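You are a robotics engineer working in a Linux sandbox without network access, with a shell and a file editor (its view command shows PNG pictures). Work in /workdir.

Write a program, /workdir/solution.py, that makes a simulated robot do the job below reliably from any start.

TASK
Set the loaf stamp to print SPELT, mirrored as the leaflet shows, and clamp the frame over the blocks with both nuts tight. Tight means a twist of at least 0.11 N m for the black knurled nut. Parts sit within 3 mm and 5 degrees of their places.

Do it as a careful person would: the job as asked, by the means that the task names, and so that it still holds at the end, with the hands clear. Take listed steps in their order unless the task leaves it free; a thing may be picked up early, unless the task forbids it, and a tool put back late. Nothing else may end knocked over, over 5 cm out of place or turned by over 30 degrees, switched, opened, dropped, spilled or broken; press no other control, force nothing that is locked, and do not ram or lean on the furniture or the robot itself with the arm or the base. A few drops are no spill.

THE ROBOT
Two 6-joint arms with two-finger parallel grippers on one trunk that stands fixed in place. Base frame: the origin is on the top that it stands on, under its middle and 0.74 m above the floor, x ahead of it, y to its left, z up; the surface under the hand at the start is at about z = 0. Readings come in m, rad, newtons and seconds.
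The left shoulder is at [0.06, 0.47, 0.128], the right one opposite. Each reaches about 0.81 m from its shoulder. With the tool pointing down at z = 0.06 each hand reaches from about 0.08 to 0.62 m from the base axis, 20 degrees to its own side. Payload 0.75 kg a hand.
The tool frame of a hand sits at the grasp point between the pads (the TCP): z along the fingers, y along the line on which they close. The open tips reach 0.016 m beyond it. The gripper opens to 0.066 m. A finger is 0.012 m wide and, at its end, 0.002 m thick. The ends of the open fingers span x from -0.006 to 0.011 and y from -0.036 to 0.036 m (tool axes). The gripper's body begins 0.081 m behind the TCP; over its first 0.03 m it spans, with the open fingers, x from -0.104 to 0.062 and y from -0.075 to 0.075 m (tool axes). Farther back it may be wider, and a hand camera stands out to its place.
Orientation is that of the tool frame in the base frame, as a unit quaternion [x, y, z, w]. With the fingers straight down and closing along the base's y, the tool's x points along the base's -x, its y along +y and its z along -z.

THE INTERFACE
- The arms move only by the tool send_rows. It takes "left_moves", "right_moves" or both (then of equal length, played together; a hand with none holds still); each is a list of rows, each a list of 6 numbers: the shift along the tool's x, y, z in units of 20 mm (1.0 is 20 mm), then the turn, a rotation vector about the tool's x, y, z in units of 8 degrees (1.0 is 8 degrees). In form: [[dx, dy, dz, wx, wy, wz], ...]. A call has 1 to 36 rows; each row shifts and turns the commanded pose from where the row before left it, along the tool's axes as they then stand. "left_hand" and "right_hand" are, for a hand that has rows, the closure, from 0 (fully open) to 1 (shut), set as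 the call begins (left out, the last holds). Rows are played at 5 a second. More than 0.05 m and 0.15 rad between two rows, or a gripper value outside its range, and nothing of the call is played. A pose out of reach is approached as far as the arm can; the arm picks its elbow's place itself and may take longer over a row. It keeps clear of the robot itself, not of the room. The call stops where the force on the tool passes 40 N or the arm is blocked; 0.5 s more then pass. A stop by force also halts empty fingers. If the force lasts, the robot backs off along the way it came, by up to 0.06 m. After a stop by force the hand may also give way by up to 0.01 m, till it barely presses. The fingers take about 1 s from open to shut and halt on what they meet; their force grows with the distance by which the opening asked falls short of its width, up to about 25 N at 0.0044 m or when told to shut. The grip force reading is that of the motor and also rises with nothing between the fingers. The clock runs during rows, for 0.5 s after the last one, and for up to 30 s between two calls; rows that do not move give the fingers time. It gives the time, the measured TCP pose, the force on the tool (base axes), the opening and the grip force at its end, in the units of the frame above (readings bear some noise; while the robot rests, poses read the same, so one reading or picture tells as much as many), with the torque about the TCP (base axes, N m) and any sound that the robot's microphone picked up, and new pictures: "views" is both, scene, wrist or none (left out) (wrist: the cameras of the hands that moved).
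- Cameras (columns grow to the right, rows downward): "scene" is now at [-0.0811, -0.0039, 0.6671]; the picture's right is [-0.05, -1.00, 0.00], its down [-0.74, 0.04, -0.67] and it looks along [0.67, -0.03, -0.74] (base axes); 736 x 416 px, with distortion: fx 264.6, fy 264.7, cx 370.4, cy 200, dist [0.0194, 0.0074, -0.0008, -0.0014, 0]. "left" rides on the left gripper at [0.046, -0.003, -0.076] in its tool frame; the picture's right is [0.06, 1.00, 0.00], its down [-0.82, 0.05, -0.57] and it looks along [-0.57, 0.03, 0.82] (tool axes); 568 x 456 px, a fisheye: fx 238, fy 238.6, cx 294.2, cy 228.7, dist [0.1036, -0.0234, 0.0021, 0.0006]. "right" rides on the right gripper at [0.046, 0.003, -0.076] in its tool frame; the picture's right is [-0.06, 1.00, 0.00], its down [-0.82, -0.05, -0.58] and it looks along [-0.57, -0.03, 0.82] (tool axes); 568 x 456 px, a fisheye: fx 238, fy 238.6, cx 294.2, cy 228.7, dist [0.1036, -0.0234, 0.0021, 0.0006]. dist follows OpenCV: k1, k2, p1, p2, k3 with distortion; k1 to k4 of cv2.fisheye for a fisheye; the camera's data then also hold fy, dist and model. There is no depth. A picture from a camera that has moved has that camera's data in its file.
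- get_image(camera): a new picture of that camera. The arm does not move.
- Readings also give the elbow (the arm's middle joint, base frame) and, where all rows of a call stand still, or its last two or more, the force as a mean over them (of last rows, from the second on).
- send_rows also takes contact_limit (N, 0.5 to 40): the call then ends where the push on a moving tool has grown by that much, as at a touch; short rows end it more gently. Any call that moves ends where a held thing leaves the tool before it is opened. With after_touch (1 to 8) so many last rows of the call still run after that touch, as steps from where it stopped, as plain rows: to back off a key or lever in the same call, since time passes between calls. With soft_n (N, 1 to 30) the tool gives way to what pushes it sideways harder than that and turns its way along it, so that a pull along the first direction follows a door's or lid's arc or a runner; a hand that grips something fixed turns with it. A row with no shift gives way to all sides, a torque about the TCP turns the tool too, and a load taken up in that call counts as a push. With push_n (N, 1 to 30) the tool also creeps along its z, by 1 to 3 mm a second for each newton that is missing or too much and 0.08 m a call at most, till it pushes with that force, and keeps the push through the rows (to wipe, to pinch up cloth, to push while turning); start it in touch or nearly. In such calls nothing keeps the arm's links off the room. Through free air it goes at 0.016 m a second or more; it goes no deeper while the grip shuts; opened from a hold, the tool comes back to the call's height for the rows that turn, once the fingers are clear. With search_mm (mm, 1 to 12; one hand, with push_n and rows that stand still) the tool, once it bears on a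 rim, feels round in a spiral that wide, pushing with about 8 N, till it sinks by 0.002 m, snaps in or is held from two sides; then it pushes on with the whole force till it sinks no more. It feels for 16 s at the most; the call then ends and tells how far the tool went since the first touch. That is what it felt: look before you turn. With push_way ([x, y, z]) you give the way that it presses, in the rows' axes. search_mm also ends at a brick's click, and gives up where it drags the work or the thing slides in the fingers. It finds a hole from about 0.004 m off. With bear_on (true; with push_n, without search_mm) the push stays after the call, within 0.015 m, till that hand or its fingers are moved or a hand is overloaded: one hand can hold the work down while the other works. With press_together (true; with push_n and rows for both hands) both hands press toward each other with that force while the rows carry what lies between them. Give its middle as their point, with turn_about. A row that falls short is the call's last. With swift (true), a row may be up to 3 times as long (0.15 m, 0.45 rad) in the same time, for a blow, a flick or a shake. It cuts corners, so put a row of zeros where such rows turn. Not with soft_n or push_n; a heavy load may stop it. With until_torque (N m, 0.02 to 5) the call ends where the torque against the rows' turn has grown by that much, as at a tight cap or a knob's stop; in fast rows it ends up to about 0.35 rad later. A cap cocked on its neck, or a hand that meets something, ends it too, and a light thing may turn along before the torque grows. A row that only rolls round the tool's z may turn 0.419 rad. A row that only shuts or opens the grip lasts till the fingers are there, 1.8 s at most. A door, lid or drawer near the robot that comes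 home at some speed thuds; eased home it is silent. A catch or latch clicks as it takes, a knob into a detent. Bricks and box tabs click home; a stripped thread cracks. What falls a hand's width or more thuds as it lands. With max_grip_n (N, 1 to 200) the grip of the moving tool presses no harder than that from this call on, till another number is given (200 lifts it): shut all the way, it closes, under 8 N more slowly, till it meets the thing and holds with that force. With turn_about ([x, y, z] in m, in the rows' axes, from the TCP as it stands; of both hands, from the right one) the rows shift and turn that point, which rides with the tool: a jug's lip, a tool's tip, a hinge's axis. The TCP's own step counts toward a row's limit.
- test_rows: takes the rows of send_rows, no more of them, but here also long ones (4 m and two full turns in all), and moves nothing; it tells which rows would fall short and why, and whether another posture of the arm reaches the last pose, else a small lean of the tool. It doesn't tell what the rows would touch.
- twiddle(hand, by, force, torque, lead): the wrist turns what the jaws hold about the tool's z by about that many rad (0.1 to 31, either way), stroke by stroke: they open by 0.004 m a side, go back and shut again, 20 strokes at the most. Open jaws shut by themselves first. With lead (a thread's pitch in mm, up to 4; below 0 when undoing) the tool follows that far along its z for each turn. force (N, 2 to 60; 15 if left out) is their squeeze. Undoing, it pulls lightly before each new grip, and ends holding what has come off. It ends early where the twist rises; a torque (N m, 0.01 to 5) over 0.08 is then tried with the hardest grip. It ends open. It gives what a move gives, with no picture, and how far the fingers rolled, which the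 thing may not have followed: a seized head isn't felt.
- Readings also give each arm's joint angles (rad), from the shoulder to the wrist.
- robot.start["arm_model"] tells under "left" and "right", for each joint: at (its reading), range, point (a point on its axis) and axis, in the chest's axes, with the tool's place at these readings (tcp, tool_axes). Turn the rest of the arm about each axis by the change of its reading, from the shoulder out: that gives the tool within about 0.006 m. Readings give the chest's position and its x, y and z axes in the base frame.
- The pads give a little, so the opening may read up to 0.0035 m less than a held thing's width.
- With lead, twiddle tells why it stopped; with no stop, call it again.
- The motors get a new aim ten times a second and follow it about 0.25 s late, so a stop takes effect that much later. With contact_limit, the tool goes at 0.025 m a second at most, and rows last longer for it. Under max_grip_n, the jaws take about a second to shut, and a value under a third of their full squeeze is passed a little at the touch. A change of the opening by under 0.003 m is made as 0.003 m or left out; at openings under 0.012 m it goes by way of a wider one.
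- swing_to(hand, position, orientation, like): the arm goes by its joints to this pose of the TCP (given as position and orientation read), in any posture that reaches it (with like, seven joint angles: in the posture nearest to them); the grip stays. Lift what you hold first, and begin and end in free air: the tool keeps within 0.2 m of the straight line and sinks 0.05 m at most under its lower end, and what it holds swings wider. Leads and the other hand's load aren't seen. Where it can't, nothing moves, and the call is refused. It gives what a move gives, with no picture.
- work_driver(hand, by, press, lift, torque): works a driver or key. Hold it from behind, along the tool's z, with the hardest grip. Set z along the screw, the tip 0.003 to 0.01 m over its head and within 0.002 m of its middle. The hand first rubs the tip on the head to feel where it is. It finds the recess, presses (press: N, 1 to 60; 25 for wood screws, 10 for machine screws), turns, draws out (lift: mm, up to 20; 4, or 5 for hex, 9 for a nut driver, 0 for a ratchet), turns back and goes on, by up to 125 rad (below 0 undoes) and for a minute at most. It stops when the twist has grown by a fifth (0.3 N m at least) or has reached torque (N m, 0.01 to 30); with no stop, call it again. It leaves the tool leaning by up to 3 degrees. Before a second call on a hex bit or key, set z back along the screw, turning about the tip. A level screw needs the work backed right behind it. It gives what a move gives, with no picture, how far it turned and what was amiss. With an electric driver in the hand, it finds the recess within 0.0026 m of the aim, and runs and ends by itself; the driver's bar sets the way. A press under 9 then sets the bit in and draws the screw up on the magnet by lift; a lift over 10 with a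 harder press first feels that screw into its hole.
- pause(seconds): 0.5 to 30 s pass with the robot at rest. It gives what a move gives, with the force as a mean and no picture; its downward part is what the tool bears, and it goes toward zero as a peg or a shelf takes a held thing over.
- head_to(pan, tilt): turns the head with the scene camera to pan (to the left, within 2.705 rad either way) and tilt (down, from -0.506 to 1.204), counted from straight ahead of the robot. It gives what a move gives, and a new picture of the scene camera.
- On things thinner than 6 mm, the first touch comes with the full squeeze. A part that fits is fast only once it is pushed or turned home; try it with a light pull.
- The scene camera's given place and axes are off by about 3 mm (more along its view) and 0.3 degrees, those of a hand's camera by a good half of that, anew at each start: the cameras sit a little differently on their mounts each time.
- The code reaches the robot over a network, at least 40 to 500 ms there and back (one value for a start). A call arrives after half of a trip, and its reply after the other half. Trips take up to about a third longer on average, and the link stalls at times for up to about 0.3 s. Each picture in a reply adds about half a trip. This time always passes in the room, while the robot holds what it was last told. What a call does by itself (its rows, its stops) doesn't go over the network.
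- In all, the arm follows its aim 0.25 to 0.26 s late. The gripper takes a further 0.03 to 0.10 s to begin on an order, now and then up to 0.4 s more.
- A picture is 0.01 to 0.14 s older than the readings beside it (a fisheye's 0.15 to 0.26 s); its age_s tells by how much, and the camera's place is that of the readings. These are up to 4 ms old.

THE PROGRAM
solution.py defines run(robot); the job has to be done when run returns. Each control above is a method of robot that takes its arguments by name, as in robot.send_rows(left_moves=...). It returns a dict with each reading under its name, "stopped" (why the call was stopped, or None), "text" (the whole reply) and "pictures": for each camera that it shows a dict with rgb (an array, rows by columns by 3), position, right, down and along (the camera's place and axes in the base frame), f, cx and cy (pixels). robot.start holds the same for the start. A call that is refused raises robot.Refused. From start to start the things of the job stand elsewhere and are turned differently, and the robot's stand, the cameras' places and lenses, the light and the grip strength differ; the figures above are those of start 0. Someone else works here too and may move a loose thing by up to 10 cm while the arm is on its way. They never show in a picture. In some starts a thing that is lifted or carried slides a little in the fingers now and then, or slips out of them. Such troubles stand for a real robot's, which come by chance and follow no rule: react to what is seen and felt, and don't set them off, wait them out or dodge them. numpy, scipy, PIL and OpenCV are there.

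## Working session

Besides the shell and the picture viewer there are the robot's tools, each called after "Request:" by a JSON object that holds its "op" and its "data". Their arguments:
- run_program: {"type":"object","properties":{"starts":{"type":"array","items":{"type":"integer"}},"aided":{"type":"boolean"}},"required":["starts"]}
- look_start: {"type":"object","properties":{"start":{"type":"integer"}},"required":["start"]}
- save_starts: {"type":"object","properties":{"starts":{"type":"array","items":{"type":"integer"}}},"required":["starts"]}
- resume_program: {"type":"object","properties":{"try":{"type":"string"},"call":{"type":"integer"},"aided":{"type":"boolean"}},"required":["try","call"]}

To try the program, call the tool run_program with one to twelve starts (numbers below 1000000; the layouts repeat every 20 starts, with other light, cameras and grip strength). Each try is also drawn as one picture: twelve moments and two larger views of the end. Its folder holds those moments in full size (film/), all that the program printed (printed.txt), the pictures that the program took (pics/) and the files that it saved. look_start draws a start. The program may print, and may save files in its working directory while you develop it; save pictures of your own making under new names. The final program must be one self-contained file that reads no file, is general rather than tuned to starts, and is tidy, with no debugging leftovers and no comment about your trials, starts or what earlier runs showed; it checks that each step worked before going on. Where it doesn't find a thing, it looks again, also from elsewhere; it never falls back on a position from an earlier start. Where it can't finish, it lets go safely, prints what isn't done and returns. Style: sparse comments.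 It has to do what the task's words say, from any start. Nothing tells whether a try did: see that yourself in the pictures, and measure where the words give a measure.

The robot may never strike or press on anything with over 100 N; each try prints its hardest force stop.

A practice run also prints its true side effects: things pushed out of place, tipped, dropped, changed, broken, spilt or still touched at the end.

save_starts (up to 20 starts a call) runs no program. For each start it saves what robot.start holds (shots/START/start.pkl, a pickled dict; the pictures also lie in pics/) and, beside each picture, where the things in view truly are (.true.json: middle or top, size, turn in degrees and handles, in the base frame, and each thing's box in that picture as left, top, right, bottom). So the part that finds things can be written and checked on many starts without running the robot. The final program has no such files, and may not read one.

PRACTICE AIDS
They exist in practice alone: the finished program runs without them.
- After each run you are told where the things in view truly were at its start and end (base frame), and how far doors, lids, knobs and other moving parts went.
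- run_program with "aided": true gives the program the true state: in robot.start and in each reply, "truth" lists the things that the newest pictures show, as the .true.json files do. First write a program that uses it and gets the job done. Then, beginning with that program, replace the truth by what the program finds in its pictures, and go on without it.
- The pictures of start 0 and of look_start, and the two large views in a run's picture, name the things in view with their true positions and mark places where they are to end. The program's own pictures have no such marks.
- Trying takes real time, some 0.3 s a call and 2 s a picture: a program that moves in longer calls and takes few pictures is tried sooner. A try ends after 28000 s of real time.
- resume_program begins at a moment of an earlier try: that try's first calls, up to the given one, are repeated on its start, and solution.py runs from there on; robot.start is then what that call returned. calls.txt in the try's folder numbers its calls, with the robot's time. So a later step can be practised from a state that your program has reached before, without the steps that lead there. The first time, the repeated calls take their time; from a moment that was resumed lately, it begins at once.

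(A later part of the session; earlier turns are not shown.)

```bash
cd /workdir && cat src/e_arm.py faulty.py harness.py
```

```text
# ---------------------------------------------------------------- the arms

JOINTS = [0, 1, 3, 4, 5, 6]
FULL_OPENING = 66 * MM
WRIST_BACK = 0.2
PLANNED_REACH = 0.591
GREATEST_REACH = 0.602
TIP = np.array([2, 0, 17]) * MM
DOWN = spin(EY, np.pi)
ROW_UNITS = np.repeat([20 * MM, 8 * DEG], 3)


class Arm:
    """Moves one hand by its joints, allowing for their friction and for the errors of their readings."""

    def __init__(self, robot, hand):
        self.robot, self.hand, self.side = robot, hand, 1 if hand == 'left' else -1
        model = robot.start['arm_model'][hand]
        self.axes = unit(np.array(model['axis'])[JOINTS])
        self.points = np.array(model['point'])[JOINTS] + robot.start['chest position']
        self.zero, self.limits = np.array(model['at'])[JOINTS], np.array(model['range'])[JOINTS]
        self.end = pose(np.add(model['tcp'], robot.start['chest position']),
                        Rotation.from_matrix(np.transpose(model['tool_axes'])).as_matrix())
        self.mount = inv(self.read_pose(robot.start)) @ camera_pose(robot.start['pictures'][hand])
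        self.errors = np.zeros(15)  # joint readings, place of the shoulder, seat of the camera
        self.bias, self.drag = np.zeros(6), np.zeros(6)
        self.sightings, self.held, self.grip, self.command = [], None, None, None
        self.note(robot.start)

    def chain(self, q):
        """The tool's pose by the model, and how it moves with each joint."""
        m, axes, points = np.eye(4), [], []
        for axis, point, angle in zip(self.axes, self.points, q - self.zero):
            axes.append(m[:3, :3] @ axis)
            points.append(apply(m, point))
            r = cv2.Rodrigues(axis * angle)[0]
            m = m @ pose(point - r @ point, r)
        m = m @ self.end
        return m, np.c_[np.cross(axes, m[:3, 3] - points), axes].T

    def tool(self, q=None, errors=None):
        errors = self.errors if errors is None else errors
        return shift(*errors[6:9]) @ self.chain((self.q if q is None else q) + errors[:6])[0]

    def camera(self, q, errors):
        return self.tool(q, errors) @ pose(errors[9:12], errors[12:]) @ self.mount

    def joints_for(self, goal, near=None, reach=GREATEST_REACH):
        """The joint readings at which the tool truly has this pose, or None."""
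        goal = shift(*-self.errors[6:9]) @ goal
        if not 0.83 - reach < norm(apply(goal, -EZ * WRIST_BACK) - self.points[1]) < reach:
            return None
        q = (self.zero if near is None else near) + self.errors[:6]
        for _ in range(25):
            m, slopes = self.chain(q)
            roll = yaw_of(inv(m) @ goal)
            q[5] += roll * np.sign(slopes[3:, 5] @ m[:3, 2])
            error = np.r_[goal[:3, 3] - m[:3, 3], rotvec(goal @ inv(m @ spin(EZ, roll)))]
            if norm(error) < 2e-6:
                q -= self.errors[:6]
                if near is None:
                    q[5] = (q[5] + np.pi) % (2 * np.pi) - np.pi
                room = np.minimum(q - self.limits[:, 0], self.limits[:, 1] - q).min()
                return q if room > (0.1 if reach < GREATEST_REACH else 0.01) and q[4] > 0.2 else None
            step = np.linalg.solve(slopes, error)
            q += step * min(1, 0.4 / np.abs(step).max())
        return None

    def reaches(self, goal):
        return self.joints_for(goal, reach=PLANNED_REACH) is not None

    def read_pose(self, reply):
        return pose(reply[self.hand + '_position'], Rotation.from_quat(reply[self.hand + '_orientation']).as_matrix())

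    def note(self, reply):
        """Takes in a reply; the pose reading is finer than the joint readings and sharpens them."""
        self.reply, self.width = reply, reply[self.hand + '_width']
        q = np.array(reply[self.hand + '_joint angles'])[JOINTS]
        (m, slopes), read = self.chain(q), self.read_pose(reply)
        weights = np.repeat([6, 1], 3)
        error = np.r_[read[:3, 3] - m[:3, 3], rotvec(read @ inv(m))] * weights
        self.q = q + np.linalg.lstsq(np.vstack([slopes * weights[:, None], np.eye(6)]),
                                     np.r_[error, np.zeros(6)], rcond=None)[0]

    def lead(self, q, way):
        """By how much the command must lead the joints to move them this way (0 leaves them at rest)."""
        lever = norm((apply(self.chain(q)[0], -EZ * WRIST_BACK) - self.points[1])[:2])
        sag = np.array([0, 4.5 - 65 * lever, -4, 0, 0, 0]) * 1e-3
        friction = np.array([2, 6.5 + 29 * lever, 6.8, 3, 3, 3]) * 1e-3
        return sag + self.bias + way * (friction + self.drag)

    def take_command(self):
        """Makes the commanded pose a known one, as is needed at first and after a stop."""
        m = self.chain(self.q + self.lead(self.q, 0))[0]
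        self.note(self.robot.swing_to(hand=self.hand, position=m[:3, 3].tolist(),
                                      orientation=Rotation.from_matrix(m[:3, :3]).as_quat().tolist(),
                                      like=list(self.reply[self.hand + '_joint angles'])))
        self.command = m

    def send(self, commands, picture=False, opening=None, **options):
        if self.command is None:
            self.take_command()
        rows = []
        for goal in commands:
            step = twist(inv(self.command) @ goal)
            for left in range(int(max(norm(step[:3]) / 0.047, norm(step[3:]) / 0.145)) + 1, 0, -1):
                step = twist(inv(self.command) @ goal) / left
                rows.append((step / ROW_UNITS).tolist())
                self.command = self.command @ pose(step[:3], step[3:])
        while rows:
            batch, rows = rows[:36], rows[36:]
            if picture and not rows:
                options['views'] = 'wrist'
            if not self.play(batch, opening, **options):
                raise Trouble('the %s arm stopped: %s' % (self.hand, self.reply['stopped'] or 'out of reach'))

    def play(self, rows, opening=None, **options):
        """Sends rows as they are and tells whether all were played."""
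        if opening is not None:
            options[self.hand + '_hand'] = float(np.clip(1 - opening / FULL_OPENING, 0, 1))
        command, self.command = self.command, None
        self.note(self.robot.send_rows(**{self.hand + '_moves': rows}, **options))
        if self.reply['stopped'] or 'out of reach' in self.reply['text']:
            return False
        self.command = command
        return True

    def roll(self, angle, step, wait=0, rest=0, **options):
        """Turns the wrist alone, with so many still rows before and after."""
        count = int(np.ceil(abs(angle) / step))
        if self.command is not None:
            self.command = self.command @ spin(EZ, angle)
        still, turning = [[0] * 6], [[0] * 5 + [angle / count / ROW_UNITS[5]]]
        return self.play(still * wait + turning * count + still * rest, **options)

    def torque(self):
        return self.reply[self.hand + '_ft_torque'][2]

    def line(self, start, goal, speed):
        """Joint readings along a straight way of the tool."""
        end = self.joints_for(goal, start if norm(rotvec(inv(self.tool(start)) @ goal)) < 0.1 else None)
        if end is None:
            raise Trouble('a place is out of the %s arm\'s reach' % self.hand)
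        a, b = self.tool(start)[:3, 3], goal[:3, 3]
        turn = max(norm(rotvec(inv(self.tool(start)) @ goal)), abs(end - start)[5] - abs(end - start)[0])
        count, path = int(max(norm(b - a) / speed, turn / 0.13)) + 1, []
        for t in np.arange(1, count) / count:
            q = start + (end - start) * t
            on_line = self.joints_for(pose(a + (b - a) * t, self.tool(q)[:3, :3]), q)
            path.append(q if on_line is None else on_line)
        return path + [end]

    def move(self, *goals, speed=0.03, free=True, picture=False, **options):
        """Takes the tool through the goals; moves through free air also teach the joints' friction."""
        commands, q, way = [], self.q, np.zeros(6)
        for goal in goals:
            start, path = q, self.line(q, goal, speed)
            moving = np.abs(np.array(path) - start).max(0) > 4e-4
            for point in path + path[-1:]:
                way = np.where(np.abs(point - q) > 1e-5, np.sign(point - q), way) * moving
                commands.append(self.chain(point + self.lead(point, way))[0])
                q = point
        self.send(commands + commands[-1:] * 2 + [self.chain(q + self.lead(q, 0))[0]], picture, **options)
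        short = np.clip(q - self.q, -0.02, 0.02) * np.abs(way)
        dbg('move', self, q, way, free)  #dbg
        if free:
            self.bias += 0.2 * short
            self.drag = np.clip(self.drag + 0.08 * short * way, -0.003, 0.01)
        return self.view() if picture else None

    def miss(self, goal, point=TIP):
        return apply(self.tool(), point) - apply(goal, point)

    def settle(self, goal, within=0.7 * MM, height=2 * MM, speed=0.015):
        """Moves to the goal and goes on correcting till the fingertips are there."""
        for _ in range(6):
            miss = self.miss(goal)
            if norm(miss[:2]) < within and abs(miss[2]) < height and norm(rotvec(inv(goal) @ self.tool())) < 8 * within:
                return
            self.move(goal, speed=speed)

    def fingers(self, opening, rows=4):
        if self.command is None:
            self.take_command()
        self.send([self.command] * rows, opening=opening)

    def view(self):
        picture = (self.reply['pictures'] or self.robot.get_image(camera=self.hand)['pictures'])[self.hand]
        return View(picture, self.camera(self.q, self.errors), self.tool(), self.width)

    def learn(self, view, seen, true):
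        """Refits the arm's errors to one more picture in which a thing of known pose was seen."""
        self.sightings.append((self.q, inv(view.camera) @ seen, true))
        expected = np.r_[[0.012] * 3, [0.06] * 3, [0.012] * 3, [0.0025] * 3, [0.004] * 3]

        def misfit(errors):
            return np.concatenate([errors / expected] + [
                twist(inv(true) @ self.camera(q, errors) @ seen) / spread(0.3, 0.5, 0.2, 0.12)
                for q, seen, true in self.sightings])

        self.errors = least_squares(misfit, self.errors, x_scale=expected, loss='soft_l1', f_scale=2).x
        dbg('learn', self, misfit(self.errors)[15:])  #dbg


def hand_points(opening):
    """Points over the fingers and the gripper's body, each with the room that it should keep."""
    rows = []
    for h in np.r_[0:40:4, 40:70:8] * MM:
        for x in np.linspace(-4 * MM - 0.5 * h, 8 * MM + 0.3 * h, 5):
            for y in (opening / 2, opening / 2 + 2 * MM + 0.37 * h):
                rows += [(x, side * y, TIP[2] - h, 0.5 * MM + 0.08 * h) for side in (-1, 1)]
    for z in (-0.081, -0.14):
        rows += [(*p, 8 * MM) for p in grid(np.linspace(-0.104, 0.062, 10), np.linspace(-0.075, 0.075, 9), z).reshape(-1, 3)]
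    rows += [(x, y, -0.068, 5 * MM) for x in (0.03, 0.046, 0.062) for y in (-0.015, 0, 0.015)]
    return np.array(rows)

import sys
sys.path.insert(0,'/workdir')
import harness as H, core as c, numpy as np
def run(robot):
    g=np.random.default_rng(int(robot.start['pictures']['scene']['rgb'].sum())%100000)
    F=[dict(what='drop',name='frame',calls=g.choice([1,1,1,2]),at=g.uniform(.4,1))]
    if g.random()<.7: F+=[dict(what='drop',name=str(g.choice(['ear','S','P','E','L','T'])),calls=g.choice([1,1,2]),at=g.random())]
    if g.random()<.7: F+=[dict(what='drop',name='nut',calls=g.choice([1,1,2,3,4]),at=g.random())]
    H.S['faults']=F
    H.drive(robot)
    for l in H.OUT:
        if 'INJECT' in l: print(l)
import sys, pickle, time, traceback, os, copy
import numpy as np, cv2
import core as c
np.set_printoptions(precision=1,suppress=True,linewidth=200)
S=dict(n=0,truth={},moves=[],quiet=set())
def inject(robot,name,kw):
    job=S.get('job')
    if not job or name!='send_rows' or not S.get('faults'): return
    for arm in job.arms:
        rows=kw.get(arm.hand+'_moves')
        if not rows or not arm.held or arm.hand+'_hand' in kw or np.abs(np.array(rows)[:,:3]).sum()<1: continue
        for f in S['faults']:
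            if f['what']=='drop' and f['name'] in (arm.held.glyph,arm.held.kind) and not f.get('done'):
                f['calls']-=1
                if f['calls']>0: continue
                f['done']=True; k=int(f['at']*max(len(rows)-5,0))+1; h=arm.hand
                robot.send_rows(**{h+'_moves':rows[:k]})
                robot.send_rows(**{h+'_moves':(rows[k:k+2]+[[0]*6]*2)[:3],h+'_hand':max(0,1-(arm.width+.008)/.066)})
                r=robot.send_rows(**{h+'_moves':[[0]*6]*5,h+'_hand':1.0},views='wrist'); r['stopped']='injected drop'
                P('INJECT drop',f['name'],'row',k,'of',len(rows),r[h+'_position'],[(t['centre'],t['yaw'],t['tilt']) for t in r.get('truth',[]) if {'block':'letter-'+str(arm.held.glyph).lower() if arm.held.glyph!='ear' else 'ear'}.get(arm.held.kind,arm.held.kind) in t['name']])
                return r
class Rec:
    def __init__(s,robot):
        s._r=robot; s.start=robot.start; s.Refused=robot.Refused; s.log=[]; s._truth(robot.start)
    def _truth(s,r):
        if r.get('truth'):
            for nm in {t['name'] for t in r['truth']}: S['truth'][nm]=[t for t in r['truth'] if t['name']==nm]
    def __getattr__(s,name):
        def call(**kw):
            S['n']+=1
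            if S['n']>S.get('limit',1100): raise RuntimeError('call limit')
            try: r=inject(s._r,name,kw) or getattr(s._r,name)(**kw)
            except s.Refused as e:
                s.log.append((name,kw,('refused',str(e)))); raise
            s.log.append((name,kw,r)); s._truth(r); S['t']=r.get('t'); return r
        return call
class Replay:
    class Refused(Exception): pass
    def __init__(s,f): s.start,s.log=pickle.load(open(f,'rb')); s.i=0
    def __getattr__(s,name):
        def call(**kw):
            if s.i>=len(s.log): raise SystemExit('end of log')
            n,k,r=s.log[s.i]; s.i+=1
            if n!=name: raise SystemExit('diverged at %d: %s vs %s'%(s.i,n,name))
            if isinstance(r,tuple): raise s.Refused(r[1])
            return r
        return call
OUT=[]
def P(*a):
    line='[%d] '%S['n']+' '.join(str(x) for x in a); OUT.append(line)
def vs_truth(t,job=None):
    key={'block':'block','nut':'nut','frame':'frame','stock':'stock'}[t.kind]
    T=[x for nm,l in S['truth'].items() if key in nm for x in l]
    if not T: return ''
    m=c.apply(t.pose,c.EZ*{'block':.0187,'nut':.0065,'frame':.004,'stock':.026-c.STOCK_HEIGHT}[t.kind])
    x=min(T,key=lambda x:np.linalg.norm(x['centre']-m))
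    return '%s d%s yaw %.1f tilt %.1f/%s'%(x['name'][:10],(m-x['centre'])*1e3,(c.yaw_of(t.pose)/c.DEG-x['yaw']+90)%180-90,c.tilt_of(t.pose)/c.DEG,x['tilt'])
def tw(m): t=c.twist(m); return '%s%s'%(t[:3]*1e3,t[3:]/c.DEG)
def overlay(view,things,name):
    k=2; im=cv2.resize((255*(view.picture['rgb']/255.)**.7).astype(np.uint8),None,fx=k,fy=k,interpolation=cv2.INTER_CUBIC)[...,::-1].copy()
    for t,oth in things:
        f=view.find_edges(t,2,oth)
        if not len(f): continue
        uv=view.project(c.apply(t.pose,f[:,:3])); e=((f[:,3:5]-uv)*f[:,5:7]).sum(1)
        for p,ee,w in zip((uv+.5)*k-.5,e,f[:,8]): cv2.circle(im,(int(p[0]*16),int(p[1]*16)),20,(0,255,0) if abs(ee)<.9 and w>.3 else (0,0,255),-1,cv2.LINE_AA,4)
    os.makedirs('ov',exist_ok=True); cv2.imwrite('ov/%03d_%s.jpg'%(S['n'],name),cv2.rotate(im,cv2.ROTATE_180))
def oth(job,t): return job.occluders(t)
def dbg(what,*a):
    if what=='move':
        arm,q,way,free=a; S['moves'].append((S['n'],arm.hand,q,arm.q,way,free,arm.bias.copy(),arm.drag.copy(),(arm.tool()[:3,3]-arm.tool(q)[:3,3])*1e3,arm.held.kind if arm.held else None))
    elif what=='learn':
        arm,m=a; P('learn',arm.hand,arm.errors*1e3,'max misfit %.1f'%abs(m).max())
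    elif what=='stock':
        job,view,st,share,n=a; P('  stock %.2f %d'%(share,n),tw(c.inv(job.stock.pose)@st.pose),vs_truth(st))
        if S.get('ov') or share<.6: overlay(view,[(st,oth(job,st))],'stock')
    elif what=='stray':
        views,t,score,share,ink=a
        if share>.6: P('    hyp votes %.2f share %.2f ink %.2f'%(score,share,ink),vs_truth(t))
    elif what=='examined':
        job,kind,point,views,t=a; P('  EXAMINED',kind,(point*1e3).round(),len(views),(t.glyph,vs_truth(t)) if t else None)
        os.makedirs('ex',exist_ok=True); pickle.dump((kind,point,[(v.picture,v.camera,v.tool,job.arm_at(point).width) for v in views],job.board,job.things(job.board),copy.deepcopy(S['truth'])),open('ex/%03d.pkl'%S['n'],'wb'))
    elif what=='side':
        job,view,start,t,st=a; P('  SIDE',c.shows_end(view,t),tw(c.inv(start.pose)@t.pose),vs_truth(t),vs_truth(st)); overlay(view,[(t,[]),(st,oth(job,st)+[t])],'side')
    elif what=='nutdown':
        job,view,t,share,nut=a; P('  NUTDOWN %.2f'%share,tw(c.inv(nut.pose)@t.pose),vs_truth(t))
    elif what=='see':
        job,view,t,share,good=a; P('  see',t.kind,t.glyph,'%.2f'%share,'like %.2f'%c.likeness(view,t) if t.glyph else '',good,vs_truth(t))
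        if S.get('ov') or not good: overlay(view,[(t,oth(job,t))],'see')
    elif what=='grip':
        job,arm,t,tool=a
        for f in S.get('faults',[]):
            if f.get('done')=='armed': f['done']=True; job.stock.pose=job.stock.pose@f['by']; P('INJECT stock',tw(f['by']))
        P('  grip w %.1f'%(arm.width*1e3),'miss',arm.miss(tool)*1e3)
    elif what=='plan':
        job,t,arm,g,place,final=a; S['job']=job
        for f in S.get('faults',[]):
            if f['what']=='stock' and f['name'] in (t.glyph,t.kind) and final and not f.get('done'): f['done']='armed'
        P('PLAN',t.kind,t.glyph,'at',(t.pose[:3,3]*1e3).round(),arm.hand,'turn',g.turn,'lean',g.lean,'cost %.1f'%g.cost,'to',(place[:3,3]*1e3).round(),'final' if final else 'RELAY')
    elif what=='held':
        job,view,h,t,share=a; P('  held %.2f'%share,'like %.2f'%c.likeness(view,t) if t.glyph else '',tw(c.inv(h.pose)@t.pose),vs_truth(t))
        if S.get('ov') or share<.6: overlay(view,[(t,oth(job,t))],'held')
    elif what=='hover':
        job,arm,tool=a; P('  hover',tw(c.inv(tool@arm.held.pose)@arm.tool()@arm.held.pose),'F',arm.reply[arm.hand+'_contact_force'])
    elif what=='seated':
        job,k,seen,place=a; P('  SEATED',k,tw(c.inv(place)@seen.pose) if seen else None)
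    elif what=='stroke':
        job,arm,tool=a; r=arm.reply; P('  stroke',tw(c.inv(tool)@arm.tool()),'w %.1f'%(arm.width*1e3),'T',arm.torque(),(r['stopped'] or '')[:90])
    elif what=='survey':
        for t in a[0].loose: P('found',t.kind,t.glyph,'%.2f'%getattr(t,'score',0),vs_truth(t))
    elif what=='checkpoint':
        job,name=a; r=job.robot; job.robot=None
        for x in job.arms: x.robot=None
        os.makedirs('ck',exist_ok=True); pickle.dump(job,open('ck/%s.pkl'%name,'wb')); job.robot=r
        for x in job.arms: x.robot=r
        P('checkpoint',name); S.setdefault('marks',[]).append((name,S['n']))
    else: P(what,*a)
c.dbg=dbg
c.print=lambda *a:(P('PRINT',*a),print(*a))
def restore(f,robot):
    job=pickle.load(open(f,'rb')); job.robot=robot
    for x in job.arms: x.robot=robot; x.note(robot.start)
    return job
def drive(robot,fn=None,ov=False):
    if isinstance(robot,Replay): S['faults']=[]
    rec=Rec(robot); t0=time.process_time(); S['ov']=ov
    try: (fn or c.run)(rec)
    except Exception: P(traceback.format_exc()); print(traceback.format_exc()[-400:])
    finally:
        open('log.txt','w').write('\n'.join(OUT)+'\n'); pickle.dump(S['moves'],open('moves.pkl','wb'))
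        if not isinstance(robot,Replay): pickle.dump((robot.start,rec.log),open('rec.pkl','wb'))
        print('calls',S['n'],'t',S.get('t'),'cpu %.0f'%(time.process_time()-t0),' '.join('%s:%d'%m for m in S.get('marks',[])))
if __name__=='__main__':
    r=Replay(os.path.abspath(sys.argv[1])+'/rec.pkl'); os.makedirs('/workdir/replay',exist_ok=True); os.chdir('/workdir/replay'); drive(r,ov=len(sys.argv)>2)
```

```bash
cd /workdir && ./final.sh && cat src/c_vision.py src/d_spot.py src/d_stray.py
```

```text
1632 solution.py

# ---------------------------------------------------------------- seeing

# Outline of a finger as its camera sees it: tool axes in mm, y counted from the pad.
FINGER_OUTLINE = np.array([[8, -1.5, 21], [-3.5, -1.5, 20], [-38, 7, -48], [-22, 6, -57], [-22, 6, -70],
                           [10, 8, -76], [24, 60, -70], [27, 40, -45], [26.5, 24, -42], [25, 18, -38]]) * MM


def camera_pose(picture):
    axes = np.array([picture['right'], picture['down'], picture['along']]).T
    return pose(picture['position'], Rotation.from_matrix(axes).as_matrix())


def sample(image, uv):
    flat = np.ascontiguousarray(uv.reshape(-1, uv.shape[-2], 2), np.float32)
    return cv2.remap(image, flat, None, cv2.INTER_LINEAR).reshape(uv.shape[:-1] + image.shape[2:])


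class View:
    """A picture with its camera's pose; given their opening, a hand's own fingers are masked out."""

    def __init__(self, picture, camera, tool=None, width=None):
        self.picture, self.camera, self.tool = picture, camera, tool
        self.rgb = cv2.GaussianBlur(picture['rgb'].astype(np.float32), (0, 0), 0.6)
        rows, columns = self.rgb.shape[:2]
        free = np.zeros((rows, columns), np.uint8)
        free[1:-1, 1:-1] = 1
        if tool is not None:
            free &= cv2.circle(np.zeros_like(free), (columns // 2, rows // 2), round(0.486 * columns), 1, -1)
        if width is not None:
            for side in (-1, 1):
                c = (FINGER_OUTLINE + EY * width / 2) * [1, side, 1]
                outline = np.vstack([np.linspace(a, b, 8) for a, b in zip(c, np.roll(c, -1, 0))])
                cv2.fillPoly(free, [self.project(apply(tool, outline)).round().astype(np.int32)], 0)
            body = grid([-21 * MM], np.linspace(-1, 1, 30) ** 3 * 0.3, -63 * MM)[:, 0]
            outline = np.vstack([self.project(apply(tool, body)), [[columns + 50, rows + 50], [-50, rows + 50]]])
            cv2.fillPoly(free, [outline.round().astype(np.int32)], 0)
            free = cv2.erode(free, np.ones((7, 7), np.uint8))
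        self.free = free.astype(np.float32)

    def project(self, points):
        p, k = self.picture, self.picture['dist']
        x, y, z = np.moveaxis(apply(inv(self.camera), points), -1, 0)
        if p['model'] == 'fisheye':
            r = np.hypot(x, y) + 1e-12
            angle = np.minimum(np.arctan2(r, z), 1.8)
            scale = angle * np.polyval([k[3], k[2], k[1], k[0], 1], angle ** 2) / r
            u, v = x * scale, y * scale
        else:
            x, y = x / np.maximum(z, 0.01), y / np.maximum(z, 0.01)
            r2 = x * x + y * y
            scale = np.polyval([k[4], k[1], k[0], 1], r2)
            u = x * scale + 2 * k[2] * x * y + k[3] * (r2 + 2 * x * x)
            v = y * scale + k[2] * (r2 + 2 * y * y) + 2 * k[3] * x * y
        return np.stack([p['f'] * u + p['cx'], p['fy'] * v + p['cy']], -1)

    def colours(self, points):
        """The colours at these points, and which of the points the picture shows."""
        uv = self.project(points)
        return sample(self.rgb, uv), sample(self.free, uv) > 0.99

    def unhidden(self, points, others):
        seen = np.ones(points.shape[:-1], bool)
        points = points + unit(self.camera[:3, 3] - points) * 2.2 * MM
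        for other in others:
            back = inv(other.pose)
            local, eye = apply(back, points), apply(back, self.camera[:3, 3])
            for b in BOXES[other.kind]:
                seen &= ~hidden(local, eye, b, 1.2 * MM)
        return seen

    def find_edges(self, thing, reach, others=()):
        """Looks for each of the thing's edge points across its edge, this many pixels to both sides."""
        e = thing.edges(apply(inv(thing.pose), self.camera[:3, 3]), reach < (4 if self.tool is None else 7))
        points = apply(thing.pose, e[:, :3])
        uv = self.project(points)
        seen = (sample(self.free, uv) > 0.99) & self.unhidden(points, others)
        if not seen.any():
            return np.zeros((0, 9))
        e, uv = e[seen], uv[seen]
        along, toward = (self.project(apply(thing.pose, e[:, :3] + 1e-4 * e[:, i:i + 3])) - uv for i in (3, 6))
        along = unit(along)
        normal = along[:, ::-1] * [-1, 1]
        normal *= np.where((toward * normal).sum(1) < 0, -1, 1)[:, None]
        steps = np.arange(-reach - 1.5, reach + 1.6, 0.5)
        line = uv[:, None] + steps[:, None] * normal[:, None]
        rgb = sum(sample(self.rgb, line + o * along[:, None]) for o in (-1.2, 0, 1.2)) / 3
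        free = sample(self.free, line) > 0.99
        rise, level, steps = rgb[:, 4:] - rgb[:, :-4], (rgb[:, 4:] + rgb[:, :-4]).mean(2) / 2 + 5, steps[2:-2]
        tint = rgb[..., 2].sum(1, keepdims=True) / (rgb[..., 0].sum(1, keepdims=True) + 1)
        change, bluer = norm(rise) / 1.7, np.maximum(rise[..., 2] - 0.85 * tint * rise[..., 0], 0)
        rise = np.choose(e[:, 9:10].astype(int), [rise.mean(2), bluer + 0.3 * change, change])
        peak = (rise[:, 1:-1] >= rise[:, :-2]) & (rise[:, 1:-1] > rise[:, 2:]) & free[:, 5:-1] & free[:, 1:-5]
        strength = np.where(peak, (rise / level)[:, 1:-1], 0)
        n = np.arange(len(e))
        i = (strength * np.exp(-0.7 * (steps[1:-1] / reach) ** 2)).argmax(1)
        a, b, c = rise[n, i], rise[n, i + 1], rise[n, i + 2]
        offset = steps[i + 1] + np.clip(0.25 * (a - c) / np.minimum(a - 2 * b + c, -1e-6), -0.5, 0.5)
        trust = np.clip(strength[n, i] / (0.3 if thing.kind in ('stock', 'nut') and reach > 3 else 0.08) - 0.3, 0, 1)
        return np.c_[e[:, :3], uv + offset[:, None] * normal, normal, e[:, 10], trust]


def fit(thing, views, spread, reaches=(6, 4, 2.5, 2), others=()):
    """Fits the thing's edges to the views, its pose being known within spread (its own axes).

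    Gives the thing at the fitted pose, the share of its edges that were found, and how many were in sight.
    """
    prior, stiffness = thing.pose, np.diag((0.5 / np.asarray(spread, float)) ** 2)
    slack = 2.0 if thing.kind == 'nut' else 0.9
    for reach in reaches:
        found = [(v, v.find_edges(thing, reach, others)) for v in views]
        found = [(v, f) for v, f in found if len(f)]
        if not found:
            return thing, 0.0, 0
        weight, trust = np.vstack([f for _, f in found])[:, 7:].T
        for _ in range(3):
            errors, slopes = [], []
            for v, f in found:
                uv = v.project(apply(thing.pose, f[None, :, :3] + np.vstack([[0, 0, 0], np.eye(3)])[:, None] * 1e-5))
                slope = ((uv[1:] - uv[0]) * f[:, 5:7]).sum(2).T / 1e-5
                errors.append(((f[:, 3:5] - uv[0]) * f[:, 5:7]).sum(1))
                slopes.append(np.c_[slope, np.cross(f[:, :3], slope)])
            error, slope = np.concatenate(errors), np.vstack(slopes)
            w = 0.25 * weight * trust / (1 + (error / max(slack - 0.2, 0.5 * reach - 0.5)) ** 2) ** 2
            step = np.linalg.solve(slope.T @ (slope * w[:, None]) + stiffness,
                                   slope.T @ (w * error) - stiffness @ twist(inv(prior) @ thing.pose))
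            thing = thing.at(thing.pose @ pose(step[:3], step[3:]))
    return thing, (weight * trust * (np.abs(error) < slack)).sum() / weight.sum(), len(weight)


def spread(xy, z, tilt, yaw):
    return [xy * MM, xy * MM, z * MM, tilt * DEG, tilt * DEG, yaw * DEG]


def within(xy, x, y):
    return (np.abs(xy[..., 0]) < x) & (np.abs(xy[..., 1]) < y)


def outline_contrasts(kind, xy):
    """Pairs of where the thing is and where, right beside that, it is not."""
    if kind == 'board':
        body = within(xy, 0.42, 0.17)
        return [(body & ~within(xy, 0.4, 0.15), within(xy, 0.44, 0.19) & ~body)]
    if kind == 'stock':
        body = within(xy, 0.141, 0.054)
        return [(body & ~within(xy, 0.12, 0.035), within(xy, 0.155, 0.066) & ~body)]
    body = within(xy - [0, 0.03, 0], 0.215, 0.02)
    return [(body, within(xy - [0, 0.022, 0], 0.24, 0.028) & ~body)]


def spot_outline(view, kind, middle, extent, turns):
    """The likeliest level place of a large thing within extent of middle, and its contrast there."""
    size, res = {'board': (0.5, 4 * MM), 'leaflet': (0.26, 3 * MM), 'stock': (0.17, 2 * MM)}[kind]
    n = round(size / res)
    xs, ys = (m + res * np.arange(-n - round(e / res), n + round(e / res) + 1) for m, e in zip(middle, extent))
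    rgb, seen = view.colours(grid(xs, ys, middle[2] - (kind == 'stock') * STOCK_HEIGHT / 2))
    red, green, blue = np.moveaxis(np.log(rgb + 10), -1, 0)
    feature = {'board': blue, 'stock': red - 1.3 * green, 'leaflet': blue - red}[kind]
    feature = np.where(seen, feature, np.median(feature[seen])).astype(np.float32)
    cells, best = grid(*[res * np.arange(-n, n + 1)] * 2), (-np.inf, None)
    for turn in turns:
        scores = np.min([cv2.matchTemplate(feature, np.float32(a / a.sum() - b / b.sum()), cv2.TM_CCORR)
                         for a, b in outline_contrasts(kind, apply(spin(EZ, -turn), cells))], 0)
        _, score, _, (i, j) = cv2.minMaxLoc(scores)
        if score > best[0]:
            best = score, pose((xs[i + n], ys[j + n], middle[2]), EZ * turn)
    return Thing(kind, best[1]), best[0]


def triangle_contrast(view, stock):
    """Above zero where the white triangle lies on the side that the stock's pose says."""
    spots = grid(np.linspace(-2, 2, 3) * MM, np.array([-40, -38, -36, 36, 38, 40]) * MM)
    rgb, seen = view.colours(apply(stock.pose, spots))
    return np.log((rgb[:3, :, 2].mean() + 5) / (rgb[3:, :, 2].mean() + 5)) if seen.all() else 0.0


def disc(radius):
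    return cv2.getStructuringElement(cv2.MORPH_ELLIPSE, (2 * radius + 1,) * 2)


def ground_picture(view, z, reach=0.2):
    """The picture laid flat on a level at 1 mm a cell: the cells' places, colours, and which are seen."""
    cells = grid(*[c + np.arange(-reach, reach, MM) for c in view.camera[:2, 3]], z)
    rgb, seen = view.colours(cells)
    return cells, rgb, seen & (unit(view.camera[:3, 3] - cells)[..., 2] > 0.55)


def peaks(score, least, apart):
    at = np.argwhere((score > least) & (score >= cv2.dilate(score, disc(apart))))
    return sorted(at, key=lambda p: -score[tuple(p)])


def ink_of(glyph, xy):
    return np.clip(0.5 - stroke_distance(glyph, xy) / (1.5 * MM), 0, 1)


def centred(rows):
    return unit(rows - rows.mean(-1, keepdims=True))


GLYPH_MASK = disc(14) > 0
GLYPH_GUESSES = [(g, a * DEG) for g in GLYPHS for a in range(0, 360, 10)]
GLYPH_INKS = centred(np.float32([ink_of(g, apply(spin(EZ, -a), grid(*[np.arange(-14, 15) * MM] * 2)[GLYPH_MASK]))
                                 for g, a in GLYPH_GUESSES]))


def likeness(view, block):
    """How well the top of the block shows its glyph, up to 1."""
    cells = grid(np.arange(-9.5, 10) * MM, np.arange(-12.5, 13) * MM, GLYPH_Z)
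    rgb, seen = view.colours(apply(block.pose, cells))
    if seen.mean() < 0.8:
        return 0.0
    return -centred(rgb[seen, 0]) @ centred(ink_of(block.glyph, cells[seen]))


def spot_blocks(view, foot):
    """Blocks that show their glyph and stand at about this height, each with its likeness."""
    cells, rgb, seen = ground_picture(view, foot + GLYPH_Z)
    ink = 1 - (rgb[..., 0] + 3) / (cv2.morphologyEx(rgb[..., 0], cv2.MORPH_CLOSE, disc(5)) + 3)
    inside = cv2.erode(np.pad(seen[12:-12, 12:-12], 12).astype(np.uint8), disc(11))
    found = []
    for row, column in peaks(cv2.GaussianBlur(ink * (ink > 0.3) * seen, (0, 0), 6) * inside, 0.06, 10)[:30]:
        patches = np.lib.stride_tricks.sliding_window_view(ink[row - 22:row + 23, column - 22:column + 23], (29, 29))
        scores = centred(patches[:, :, GLYPH_MASK]) @ GLYPH_INKS.T
        best, tried = (0, None), []
        for k in np.argsort(-scores.max((0, 1)))[:12]:
            glyph, turn = GLYPH_GUESSES[k]
            if scores[..., k].max() < 0.55 or len(tried) == 2 or glyph in tried:
                continue
            tried.append(glyph)
            i, j = np.unravel_index(scores[..., k].argmax(), scores.shape[:2])
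            block = Thing('block', pose(cells[row + i - 8, column + j - 8] - EZ * GLYPH_Z, EZ * turn), glyph)
            block, share, _ = fit(block, [view], spread(3, 2, 0.01, 8), (3, 2))
            best = max(best, (likeness(view, block) * (share > 0.5), block), key=lambda b: b[0])
        if best[0] > 0.72:
            found.append(best)
    return found


def shows_end(view, frame):
    """Whether the edges of one of the frame's ends are where its pose says."""
    found = view.find_edges(frame, 2)
    found = found[(np.abs(found[:, 0]) > 0.132) | (np.abs(found[:, 0]) > 0.097) & (np.abs(found[:, 1]) < 0.015)]
    error = ((found[:, 3:5] - view.project(apply(frame.pose, found[:, :3]))) * found[:, 5:7]).sum(1) if len(found) else 0
    return len(found) > 5 and np.mean(found[:, 8] * (np.abs(error) < 1)) > 0.45


def spot_nuts(view, foot):
    """Nuts that lie at about this height, each with the share of its outline that shows."""
    cells, rgb, seen = ground_picture(view, foot + NUT_TOP / 2)
    red = np.log(rgb[..., 0] + 5)
    body, beside = np.pad(disc(10), 12), disc(22) - np.pad(disc(17), 5)
    inside = cv2.erode(np.pad(seen[8:-8, 8:-8], 8).astype(np.uint8), disc(14))
    contrast = cv2.filter2D(red, -1, np.float32(beside / beside.sum() - body / body.sum()))
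    found = []
    for row, column in peaks(contrast * inside, 0.7, 15)[:6]:
        nut = Thing('nut', pose(cells[row, column] - EZ * NUT_TOP / 2))
        nut, share, _ = fit(nut, [view], spread(4, 0.1, 0.01, 0.01), (5, 3, 3))
        if share > 0.45 and is_black(view, nut):
            found.append((share, nut))
    return found


def is_black(view, nut):
    rgb, seen = view.colours(apply(nut.pose, ring(8 * MM, NUT_TOP, 24)[0]))
    if seen.mean() < 0.3:
        return False
    red, green, _ = np.percentile(rgb[seen], 70, 0)
    return red < 1.35 * green + 3 and red < 0.5 * np.percentile(view.rgb[view.free > 0, 0], 80)


def colour_votes(view, kind, board):
    """From -1 to 1 for each pixel, whether it has this kind's colour; the board's colour is the yardstick."""
    rgb, seen = view.colours(apply(board.pose, grid(np.arange(-0.4, 0.41, 0.01), np.arange(-0.16, 0.17, 0.01))))
    rgb = rgb[seen] if seen.any() else view.rgb[view.free > 0]
    light = np.median(rgb[rgb[:, 1] >= np.median(rgb[:, 1])], 0)
    red, green, blue = np.moveaxis(np.log((cv2.GaussianBlur(view.rgb, (0, 0), 0.7) + 4) / (light + 4)), -1, 0)
    if kind == 'block':
        yellow, shade = (green - blue - 1.06 * (red - green) - 0.042) / 0.025, np.clip(-1.25 - 2.5 * red, 0, 2)
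        yellow -= cv2.medianBlur(np.uint8(np.clip(yellow + 1.2, 0, 2) * 100), 121) / 100  # shadows are yellowish too
        votes = np.clip(yellow, 0, np.clip(2 - shade, 0, 1)) + np.clip(yellow + 6 * shade, -1, 0)
        votes = cv2.morphologyEx(cv2.medianBlur(np.float32(votes), 5), cv2.MORPH_CLOSE, disc(3))
    elif kind == 'frame':
        votes = np.clip((blue - red - 0.2 * np.maximum(red, -0.4) - 0.07) / 0.08, -1, 1)
    else:
        votes = np.clip(np.minimum((-1.0 - red) / 0.2, (blue - red) / 0.1 + 0.5), -1, 1)
    return np.float32(votes) * view.free


def stray_spots(view, kind, board, others):
    """Places, each with its strength, that have this kind's colour and that none of the other things explains."""
    cells, _, seen = ground_picture(view, BOARD_TOP)
    seen &= cv2.erode(view.unhidden(cells, others).astype(np.uint8), disc(3)) > 0
    seen &= within(apply(inv(board.pose), cells), 0.47, 0.27)
    mask = np.uint8(seen & (sample(colour_votes(view, kind, board), view.project(cells)) > 0.3))
    mask = cv2.morphologyEx(mask, cv2.MORPH_OPEN, disc(3 if kind == 'frame' else 5))
    size, least = {'block': (12, 0.35), 'nut': (8, 0.4), 'frame': (45, 0.08)}[kind]
    strength, eye = cv2.GaussianBlur(np.float32(mask), (0, 0), size), view.camera[:3, 3]
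    return [(strength[tuple(p)], eye + (cells[tuple(p)] - eye) * (eye[2] - 0.03) / (eye[2] - BOARD_TOP))
            for p in peaks(strength, least, size)[:3]]


def vote_space(views, kind, board, others, cells):
    """For each cell in space, how well the views agree that it lies within a thing of this kind."""
    def spread_out(coarse):
        return coarse.repeat(2, 0).repeat(2, 1).repeat(2, 2)

    votes, coarse = np.zeros(cells.shape[:-1], np.float32), cells[::2, ::2, ::2]
    for view in views:
        vote = sample(colour_votes(view, kind, board), view.project(cells).reshape(len(cells), -1, 2))
        telling, eye = view.unhidden(coarse, others), view.camera[:3, 3]
        if kind == 'frame':  # the leaflet and the walls are as grey as it is
            behind = eye + (coarse - eye) * (eye[2] - BOARD_TOP) / np.maximum(eye[2] - coarse[..., 2:], MM)
            telling &= within(apply(inv(board.pose), behind) + EY * 0.1, 0.6, 0.28)
        votes += np.minimum(vote.reshape(votes.shape), spread_out(telling) * 1.0) / len(views)
    for other in [board] + others:
        near = spread_out(other.distance(coarse)) < 4 * MM
        votes[near] = np.where(other.distance(cells[near]) < -3 * MM, -1, votes[near])
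    return votes


def likely_poses(kind, votes, corner, res, rng):
    """Poses at which the part fills the voted space, found by climbing from many, the best first."""
    inner, outer = hull_points(kind), hull_points(kind, 5 * MM)
    points = np.vstack([inner, outer]) - MIDDLES[kind]
    weights = np.r_[np.full(len(inner), 1 / len(inner)), np.full(len(outer), -(1 if kind == 'frame' else 0.5) / len(outer))]
    size, count = np.ptp(points, axis=0) / 2, 3200
    scale = np.r_[np.sqrt(size / size.min()), 1 / norm(size * (1 - np.eye(3)))]
    chance = gaussian_filter(np.maximum(votes, 0) ** 3, 0.25 * norm(size) / res).ravel().astype(float) ** 2 + 1e-30
    at = np.c_[np.unravel_index(rng.choice(chance.size, count, p=chance / chance.sum()), votes.shape)] * res
    turns = rng.normal(size=(count, 4))
    if kind == 'frame':
        turns[:, :2] *= rng.choice([0, 0, 0.05, 0.2], (count, 1))
        at[::3, 2] = BOARD_TOP + FRAME_TOP / 2 - corner[2]
    turns = Rotation.from_quat(turns)
    for stage, (blur, step) in enumerate(((1.8, 0.15 * norm(size)), (1.0, 0.06 * norm(size)), (0.6, 2 * MM), (0.5, MM))):
        field, best = gaussian_filter(votes, blur), np.full(len(at), -np.inf)
        if stage == 2 and kind != 'frame':
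            flips = Rotation.create_group('O')[np.arange(len(at)) % 24]
            at, turns = at[np.arange(len(at)) // 24], turns[np.arange(len(at)) // 24] * flips
        for length in np.r_[0, np.linspace(1, 0.3, 30)] * step:
            moves = rng.normal(size=(len(at), 6)) * length * scale * (rng.random((len(at), 6)) < 0.4)
            new_at, new_turns = at + turns.apply(moves[:, :3]), turns * Rotation.from_rotvec(moves[:, 3:])
            cells = (new_turns.as_matrix() @ points.T + new_at[..., None]) / res
            score = map_coordinates(field, cells.transpose(1, 0, 2), order=1, cval=-1) @ weights
            better = (score > best)[:, None]
            at, best = np.where(better, new_at, at), np.maximum(score, best)
            turns = Rotation.from_quat(np.where(better, new_turns.as_quat(), turns.as_quat()))
        keep = np.argsort(-best)[:max(len(at) // 2, 800)]
        at, turns, best = at[keep], turns[keep], best[keep]
    shapes = []
    for score, middle, turn in zip(best, at + corner, turns.as_matrix()):
        place = pose(middle, turn) @ shift(*-MIDDLES[kind])
        shape = apply(place, inner)
        if len(shapes) < (14 if kind == 'frame' else 40) and all(norm(shape[:, None] - other).min(1).max() > 7 * MM for other in shapes):
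            shapes.append(shape)
            yield score, place


def ink_on_top(views, block, others):
    """Near 1 where the ink that shows on the block lies on its top, near -1 where it lies on its sides."""
    (middle, half), top, total = BOXES['block'][0], 0, 0.2
    for view, normal in itertools.product(views, np.vstack([np.eye(3), -np.eye(3)])):
        face = np.roll(grid(*[np.linspace(-0.7, 0.7, 12)] * 2, normal.sum()), np.abs(normal).argmax() + 1, -1)
        face = apply(block.pose, middle + face * half + EZ * 2 * MM * normal[2] - EZ * 22 * MM * (normal[2] < 0))
        facing = unit(view.camera[:3, 3] - face[6, 6]) @ block.pose[:3, :3] @ normal
        if facing > 0.15:
            rgb, seen = view.colours(face)
            seen &= view.unhidden(face, others)
            ink = facing * np.mean(seen & (rgb[..., 0] < 0.5 * np.percentile(rgb[..., 0], 85)))
            top, total = top + ink * (1 if normal[2] > 0 else -1), total + ink
    return top / total


def fit_jointly(thing, views, others):
    """Fits a thing to views whose cameras may each be a little off; gives it with the share of its edges found."""
    for reaches in ((7, 5), (5, 3), (3, 2)):
        thing = fit(thing, views, spread(2, 2, 6, 6), reaches, others)[0]
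        seen, shares, counts = zip(*(fit(thing, [v], spread(1.5, 1.5, 0.01, 0.01), reaches, others) for v in views))
        offsets = np.array([thing.pose[:3, 3] - s.pose[:3, 3] for s in seen])
        views = [copy.copy(v) for v in views]
        for view, offset in zip(views, offsets - offsets.mean(0)):
            view.camera = shift(*offset) @ view.camera
    return thing, np.dot(shares, counts) / (sum(counts) + 1), views


def spot_stray(views, kind, point, board, others):
    """A part near the point that may lie any way up, or None."""
    reach, res = (0.2, 3 * MM) if kind == 'frame' else (0.066, 2 * MM)
    steps, corner = np.arange(2 * round(reach / res)) * res, np.r_[point[:2] - reach, -6 * MM]
    cells = corner + np.stack(np.meshgrid(steps, steps, np.arange(2 * round(0.066 / res)) * res, indexing='ij'), -1)
    others = [t for t in others if t.distance(point) < 2 * reach]
    votes, found = vote_space(views, kind, board, others, cells), []
    for seed in range(3):
        for score, place in likely_poses(kind, votes, corner, res, np.random.default_rng(seed)):
            if score > 0.35:
                thing, share, aligned = fit_jointly(usual_way(Thing(kind, place)), views, others)
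                ink = ink_on_top(aligned, thing, others) if kind == 'block' else 0
                share *= kind != 'frame' or any(shows_end(view, thing) for view in aligned)
                dbg('stray', views, thing, score, share, ink)  #dbg
                found.append((share + 0.5 * score + 0.2 * ink, share, thing, aligned))
        _, share, thing, aligned = max(found, key=lambda f: f[0], default=(0, 0, None, None))
        if share > 0.7 - 0.06 * seed:
            return with_glyph(thing, aligned) if kind == 'block' else usual_way(thing)
    return None


def with_glyph(block, views):
    """The block with its glyph, if that shows; a wanted block that lies is left unread till it has been stood up."""
    view = max(views, key=lambda v: unit(v.camera[:3, 3] - block.middle()) @ block.pose[:3, 2])
    guesses = [Thing('block', block.pose @ spin(EZ, turn), glyph) for glyph in GLYPHS for turn in (0, np.pi)]
    read = max((fit(g, [view], spread(1, 1, 1, 2), (3, 2))[0] for g in guesses), key=lambda g: likeness(view, g))
    wanted = any(read.glyph == glyph for _, glyph in SETTING)
    return read if likeness(view, read) > 0.72 and (tilt_of(read.pose) < 50 * DEG or not wanted) else block


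def usual_way(thing):
    """Turns the axes of a nut or frame, which its shape leaves open, so that z points upward."""
    if thing.kind == 'block':
        return thing
    x, _, z = thing.pose[:3, :3].T
    z = z * (1 if z[2] > 0 else -1)
    x = unit(np.cross(np.cross(EZ, z + 1e-9), z)) if thing.kind == 'nut' else x
    return thing.at(pose(thing.middle(), np.c_[x, np.cross(z, x), z]) @ shift(*-MIDDLES[thing.kind]))
```

Request:
{"op": "run_program", "data": {"starts": [18,19,0], "aided": true}}

```text
start 18: the program ran to its end; ended at 1057 s after 375 calls; force stops 0; side effects: none; picture: runs/031_start18/film.png
truly, at the start (base frame, m): walnut stamp stock middle [0.348, 0.153, 0.038], turned 92.0 degrees; letter-p block middle [0.31, 0.32, 0.031], turned -90.0 degrees; wheat-ear block middle [0.443, 0.371, 0.031], turned 20.0 degrees; letter-t block middle [0.481, 0.434, 0.03], turned -19.0 degrees; letter-l block middle [0.31, -0.08, 0.03], turned -88.0 degrees; wheat-ear block middle [0.324, -0.147, 0.031], turned 94.0 degrees; letter-s block middle [0.434, -0.251, 0.031], turned -168.0 degrees; letter-e block middle [0.506, 0.303, 0.03], turned 139.0 degrees; keeper frame middle [0.485, 0.09, 0.016], turned -90.0 degrees; black knurled nut middle [0.477, -0.134, 0.019], turned -163.0 degrees; black knurled nut middle [0.365, -0.021, 0.019], turned -122.0 degrees; letter-y block middle [0.39, -0.08, 0.031], turned -94.0 degrees; letter-o block middle [0.31, 0.385, 0.031], turned -93.0 degrees; loaf stamp board middle [0.37, 0.12, 0.006], turned -90.0 degrees; loaf stamp leaflet middle [0.645, -0.12, 0.133], turned -90.0 degrees
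truly, at the end (base frame, m): walnut stamp stock middle [0.348, 0.153, 0.038], turned 91.0 degrees; letter-p block middle [0.347, 0.181, 0.053], turned 92.0 degrees; wheat-ear block middle [0.346, 0.237, 0.053], turned 92.0 degrees; letter-t block middle [0.349, 0.097, 0.052], turned 92.0 degrees; letter-l block middle [0.348, 0.125, 0.052], turned 91.0 degrees; wheat-ear block middle [0.35, 0.069, 0.053], turned 91.0 degrees; letter-s block middle [0.346, 0.209, 0.053], turned 92.0 degrees; letter-e block middle [0.348, 0.153, 0.052], turned 91.0 degrees; keeper frame middle [0.348, 0.153, 0.048], turned 92.0 degrees; black knurled nut middle [0.351, 0.037, 0.058], turned 124.0 degrees; black knurled nut middle [0.344, 0.269, 0.058], turned -134.0 degrees; letter-o block middle [0.31, 0.385, 0.031], turned -93.0 degrees; loaf stamp board middle [0.37, 0.12, 0.006], turned -90.0 degrees; letter-y block middle [0.39, -0.08, 0.031], turned -94.0 degrees; napkin middle [0.548, -0.516, 0.026], its own corners [[0.475, -0.444, 0.001], [0.531, -0.568, 0.001], [0.5, -0.609, 0.01], [0.69, -0.45, 0.003]], 23% lying open; dark trug handle middle [0.425, 0.74, 0.008], turned -90.0 degrees
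the block is not where it was
The stamp is set and clamped.

start 19: the program ran to its end; ended at 955 s after 370 calls; force stops 0; side effects: none; picture: runs/031_start19/film.png
truly, at the start (base frame, m): walnut stamp stock middle [0.365, 0.07, 0.038], turned -90.0 degrees; letter-p block middle [0.326, 0.257, 0.031], turned -163.0 degrees; wheat-ear block middle [0.475, 0.372, 0.031], turned 166.0 degrees; letter-t block middle [0.397, 0.278, 0.03], turned -113.0 degrees; letter-l block middle [0.317, -0.108, 0.03], turned 65.0 degrees; wheat-ear block middle [0.321, -0.198, 0.031], turned 104.0 degrees; letter-s block middle [0.503, -0.151, 0.031], turned -94.0 degrees; letter-e block middle [0.38, 0.365, 0.03], turned -4.0 degrees; keeper frame middle [0.485, 0.04, 0.016], turned -90.0 degrees; black knurled nut middle [0.475, -0.207, 0.019], turned 166.0 degrees; black knurled nut middle [0.401, -0.299, 0.019], turned -66.0 degrees; letter-y block middle [0.39, -0.13, 0.031], turned -94.0 degrees; loaf stamp board middle [0.37, 0.07, 0.006], turned -90.0 degrees; letter-o block middle [0.31, 0.335, 0.031], turned -93.0 degrees; loaf stamp leaflet middle [0.645, -0.17, 0.133], turned -90.0 degrees
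truly, at the end (base frame, m): walnut stamp stock middle [0.366, 0.07, 0.038], turned -90.0 degrees; letter-p block middle [0.367, 0.042, 0.053], turned -90.0 degrees; wheat-ear block middle [0.366, 0.154, 0.053], turned -90.0 degrees; letter-t block middle [0.366, 0.126, 0.052], turned -90.0 degrees; letter-l block middle [0.367, 0.098, 0.052], turned -90.0 degrees; wheat-ear block middle [0.367, -0.014, 0.053], turned -90.0 degrees; letter-s block middle [0.367, 0.014, 0.053], turned -90.0 degrees; letter-e block middle [0.367, 0.07, 0.052], turned -90.0 degrees; keeper frame middle [0.367, 0.07, 0.048], turned -90.0 degrees; black knurled nut middle [0.367, -0.046, 0.058], turned 146.0 degrees; black knurled nut middle [0.366, 0.186, 0.058], turned -86.0 degrees; letter-o block middle [0.31, 0.335, 0.031], turned -93.0 degrees; letter-y block middle [0.39, -0.13, 0.031], turned -94.0 degrees; loaf stamp board middle [0.37, 0.07, 0.006], turned -90.0 degrees; napkin middle [0.548, -0.566, 0.026], its own corners [[0.475, -0.494, 0.001], [0.531, -0.618, 0.001], [0.5, -0.659, 0.01], [0.69, -0.5, 0.003]], 23% lying open; dark trug handle middle [0.425, 0.69, 0.008], turned -90.0 degrees
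The stamp is set and clamped.

start 0: the program ran to its end; ended at 1066 s after 389 calls; force stops 0; side effects: none; picture: runs/031_start0/film.png
truly, at the start (base frame, m): walnut stamp stock middle [0.365, 0.07, 0.038], turned -90.0 degrees; letter-p block middle [0.324, 0.268, 0.031], turned 93.0 degrees; wheat-ear block middle [0.557, 0.279, 0.025], turned 88.0 degrees; letter-t block middle [0.524, 0.333, 0.03], turned 144.0 degrees; letter-l block middle [0.31, -0.13, 0.03], turned -88.0 degrees; wheat-ear block middle [0.31, -0.195, 0.031], turned 88.0 degrees; letter-s block middle [0.422, -0.228, 0.031], turned 9.0 degrees; letter-e block middle [0.444, 0.222, 0.03], turned 93.0 degrees; keeper frame middle [0.504, 0.057, 0.016], turned -91.0 degrees; black knurled nut middle [0.344, -0.273, 0.019], turned -132.0 degrees; black knurled nut middle [0.449, -0.152, 0.019], turned 109.0 degrees; letter-y block middle [0.39, -0.13, 0.031], turned -94.0 degrees; loaf stamp board middle [0.37, 0.07, 0.006], turned -90.0 degrees; letter-o block middle [0.31, 0.335, 0.031], turned -93.0 degrees; loaf stamp leaflet middle [0.645, -0.17, 0.133], turned -90.0 degrees
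truly, at the end (base frame, m): walnut stamp stock middle [0.366, 0.07, 0.038], turned -90.0 degrees; letter-p block middle [0.367, 0.042, 0.053], turned -90.0 degrees; wheat-ear block middle [0.366, 0.154, 0.053], turned -90.0 degrees; letter-t block middle [0.367, 0.126, 0.052], turned -90.0 degrees; letter-l block middle [0.367, 0.098, 0.052], turned -90.0 degrees; wheat-ear block middle [0.367, -0.014, 0.053], turned -90.0 degrees; letter-s block middle [0.367, 0.014, 0.053], turned 90.0 degrees; letter-e block middle [0.367, 0.07, 0.052], turned -90.0 degrees; keeper frame middle [0.367, 0.071, 0.048], turned -90.0 degrees; black knurled nut middle [0.367, 0.186, 0.058], turned -152.0 degrees; black knurled nut middle [0.366, -0.046, 0.058], turned 93.0 degrees; letter-o block middle [0.31, 0.335, 0.031], turned -93.0 degrees; letter-y block middle [0.39, -0.13, 0.031], turned -94.0 degrees; loaf stamp board middle [0.37, 0.07, 0.006], turned -90.0 degrees; napkin middle [0.548, -0.566, 0.026], its own corners [[0.475, -0.494, 0.001], [0.531, -0.617, 0.001], [0.5, -0.658, 0.01], [0.69, -0.5, 0.003]], 23% lying open; dark trug handle middle [0.425, 0.69, 0.008], turned -90.0 degrees
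The stamp is set and clamped.
```

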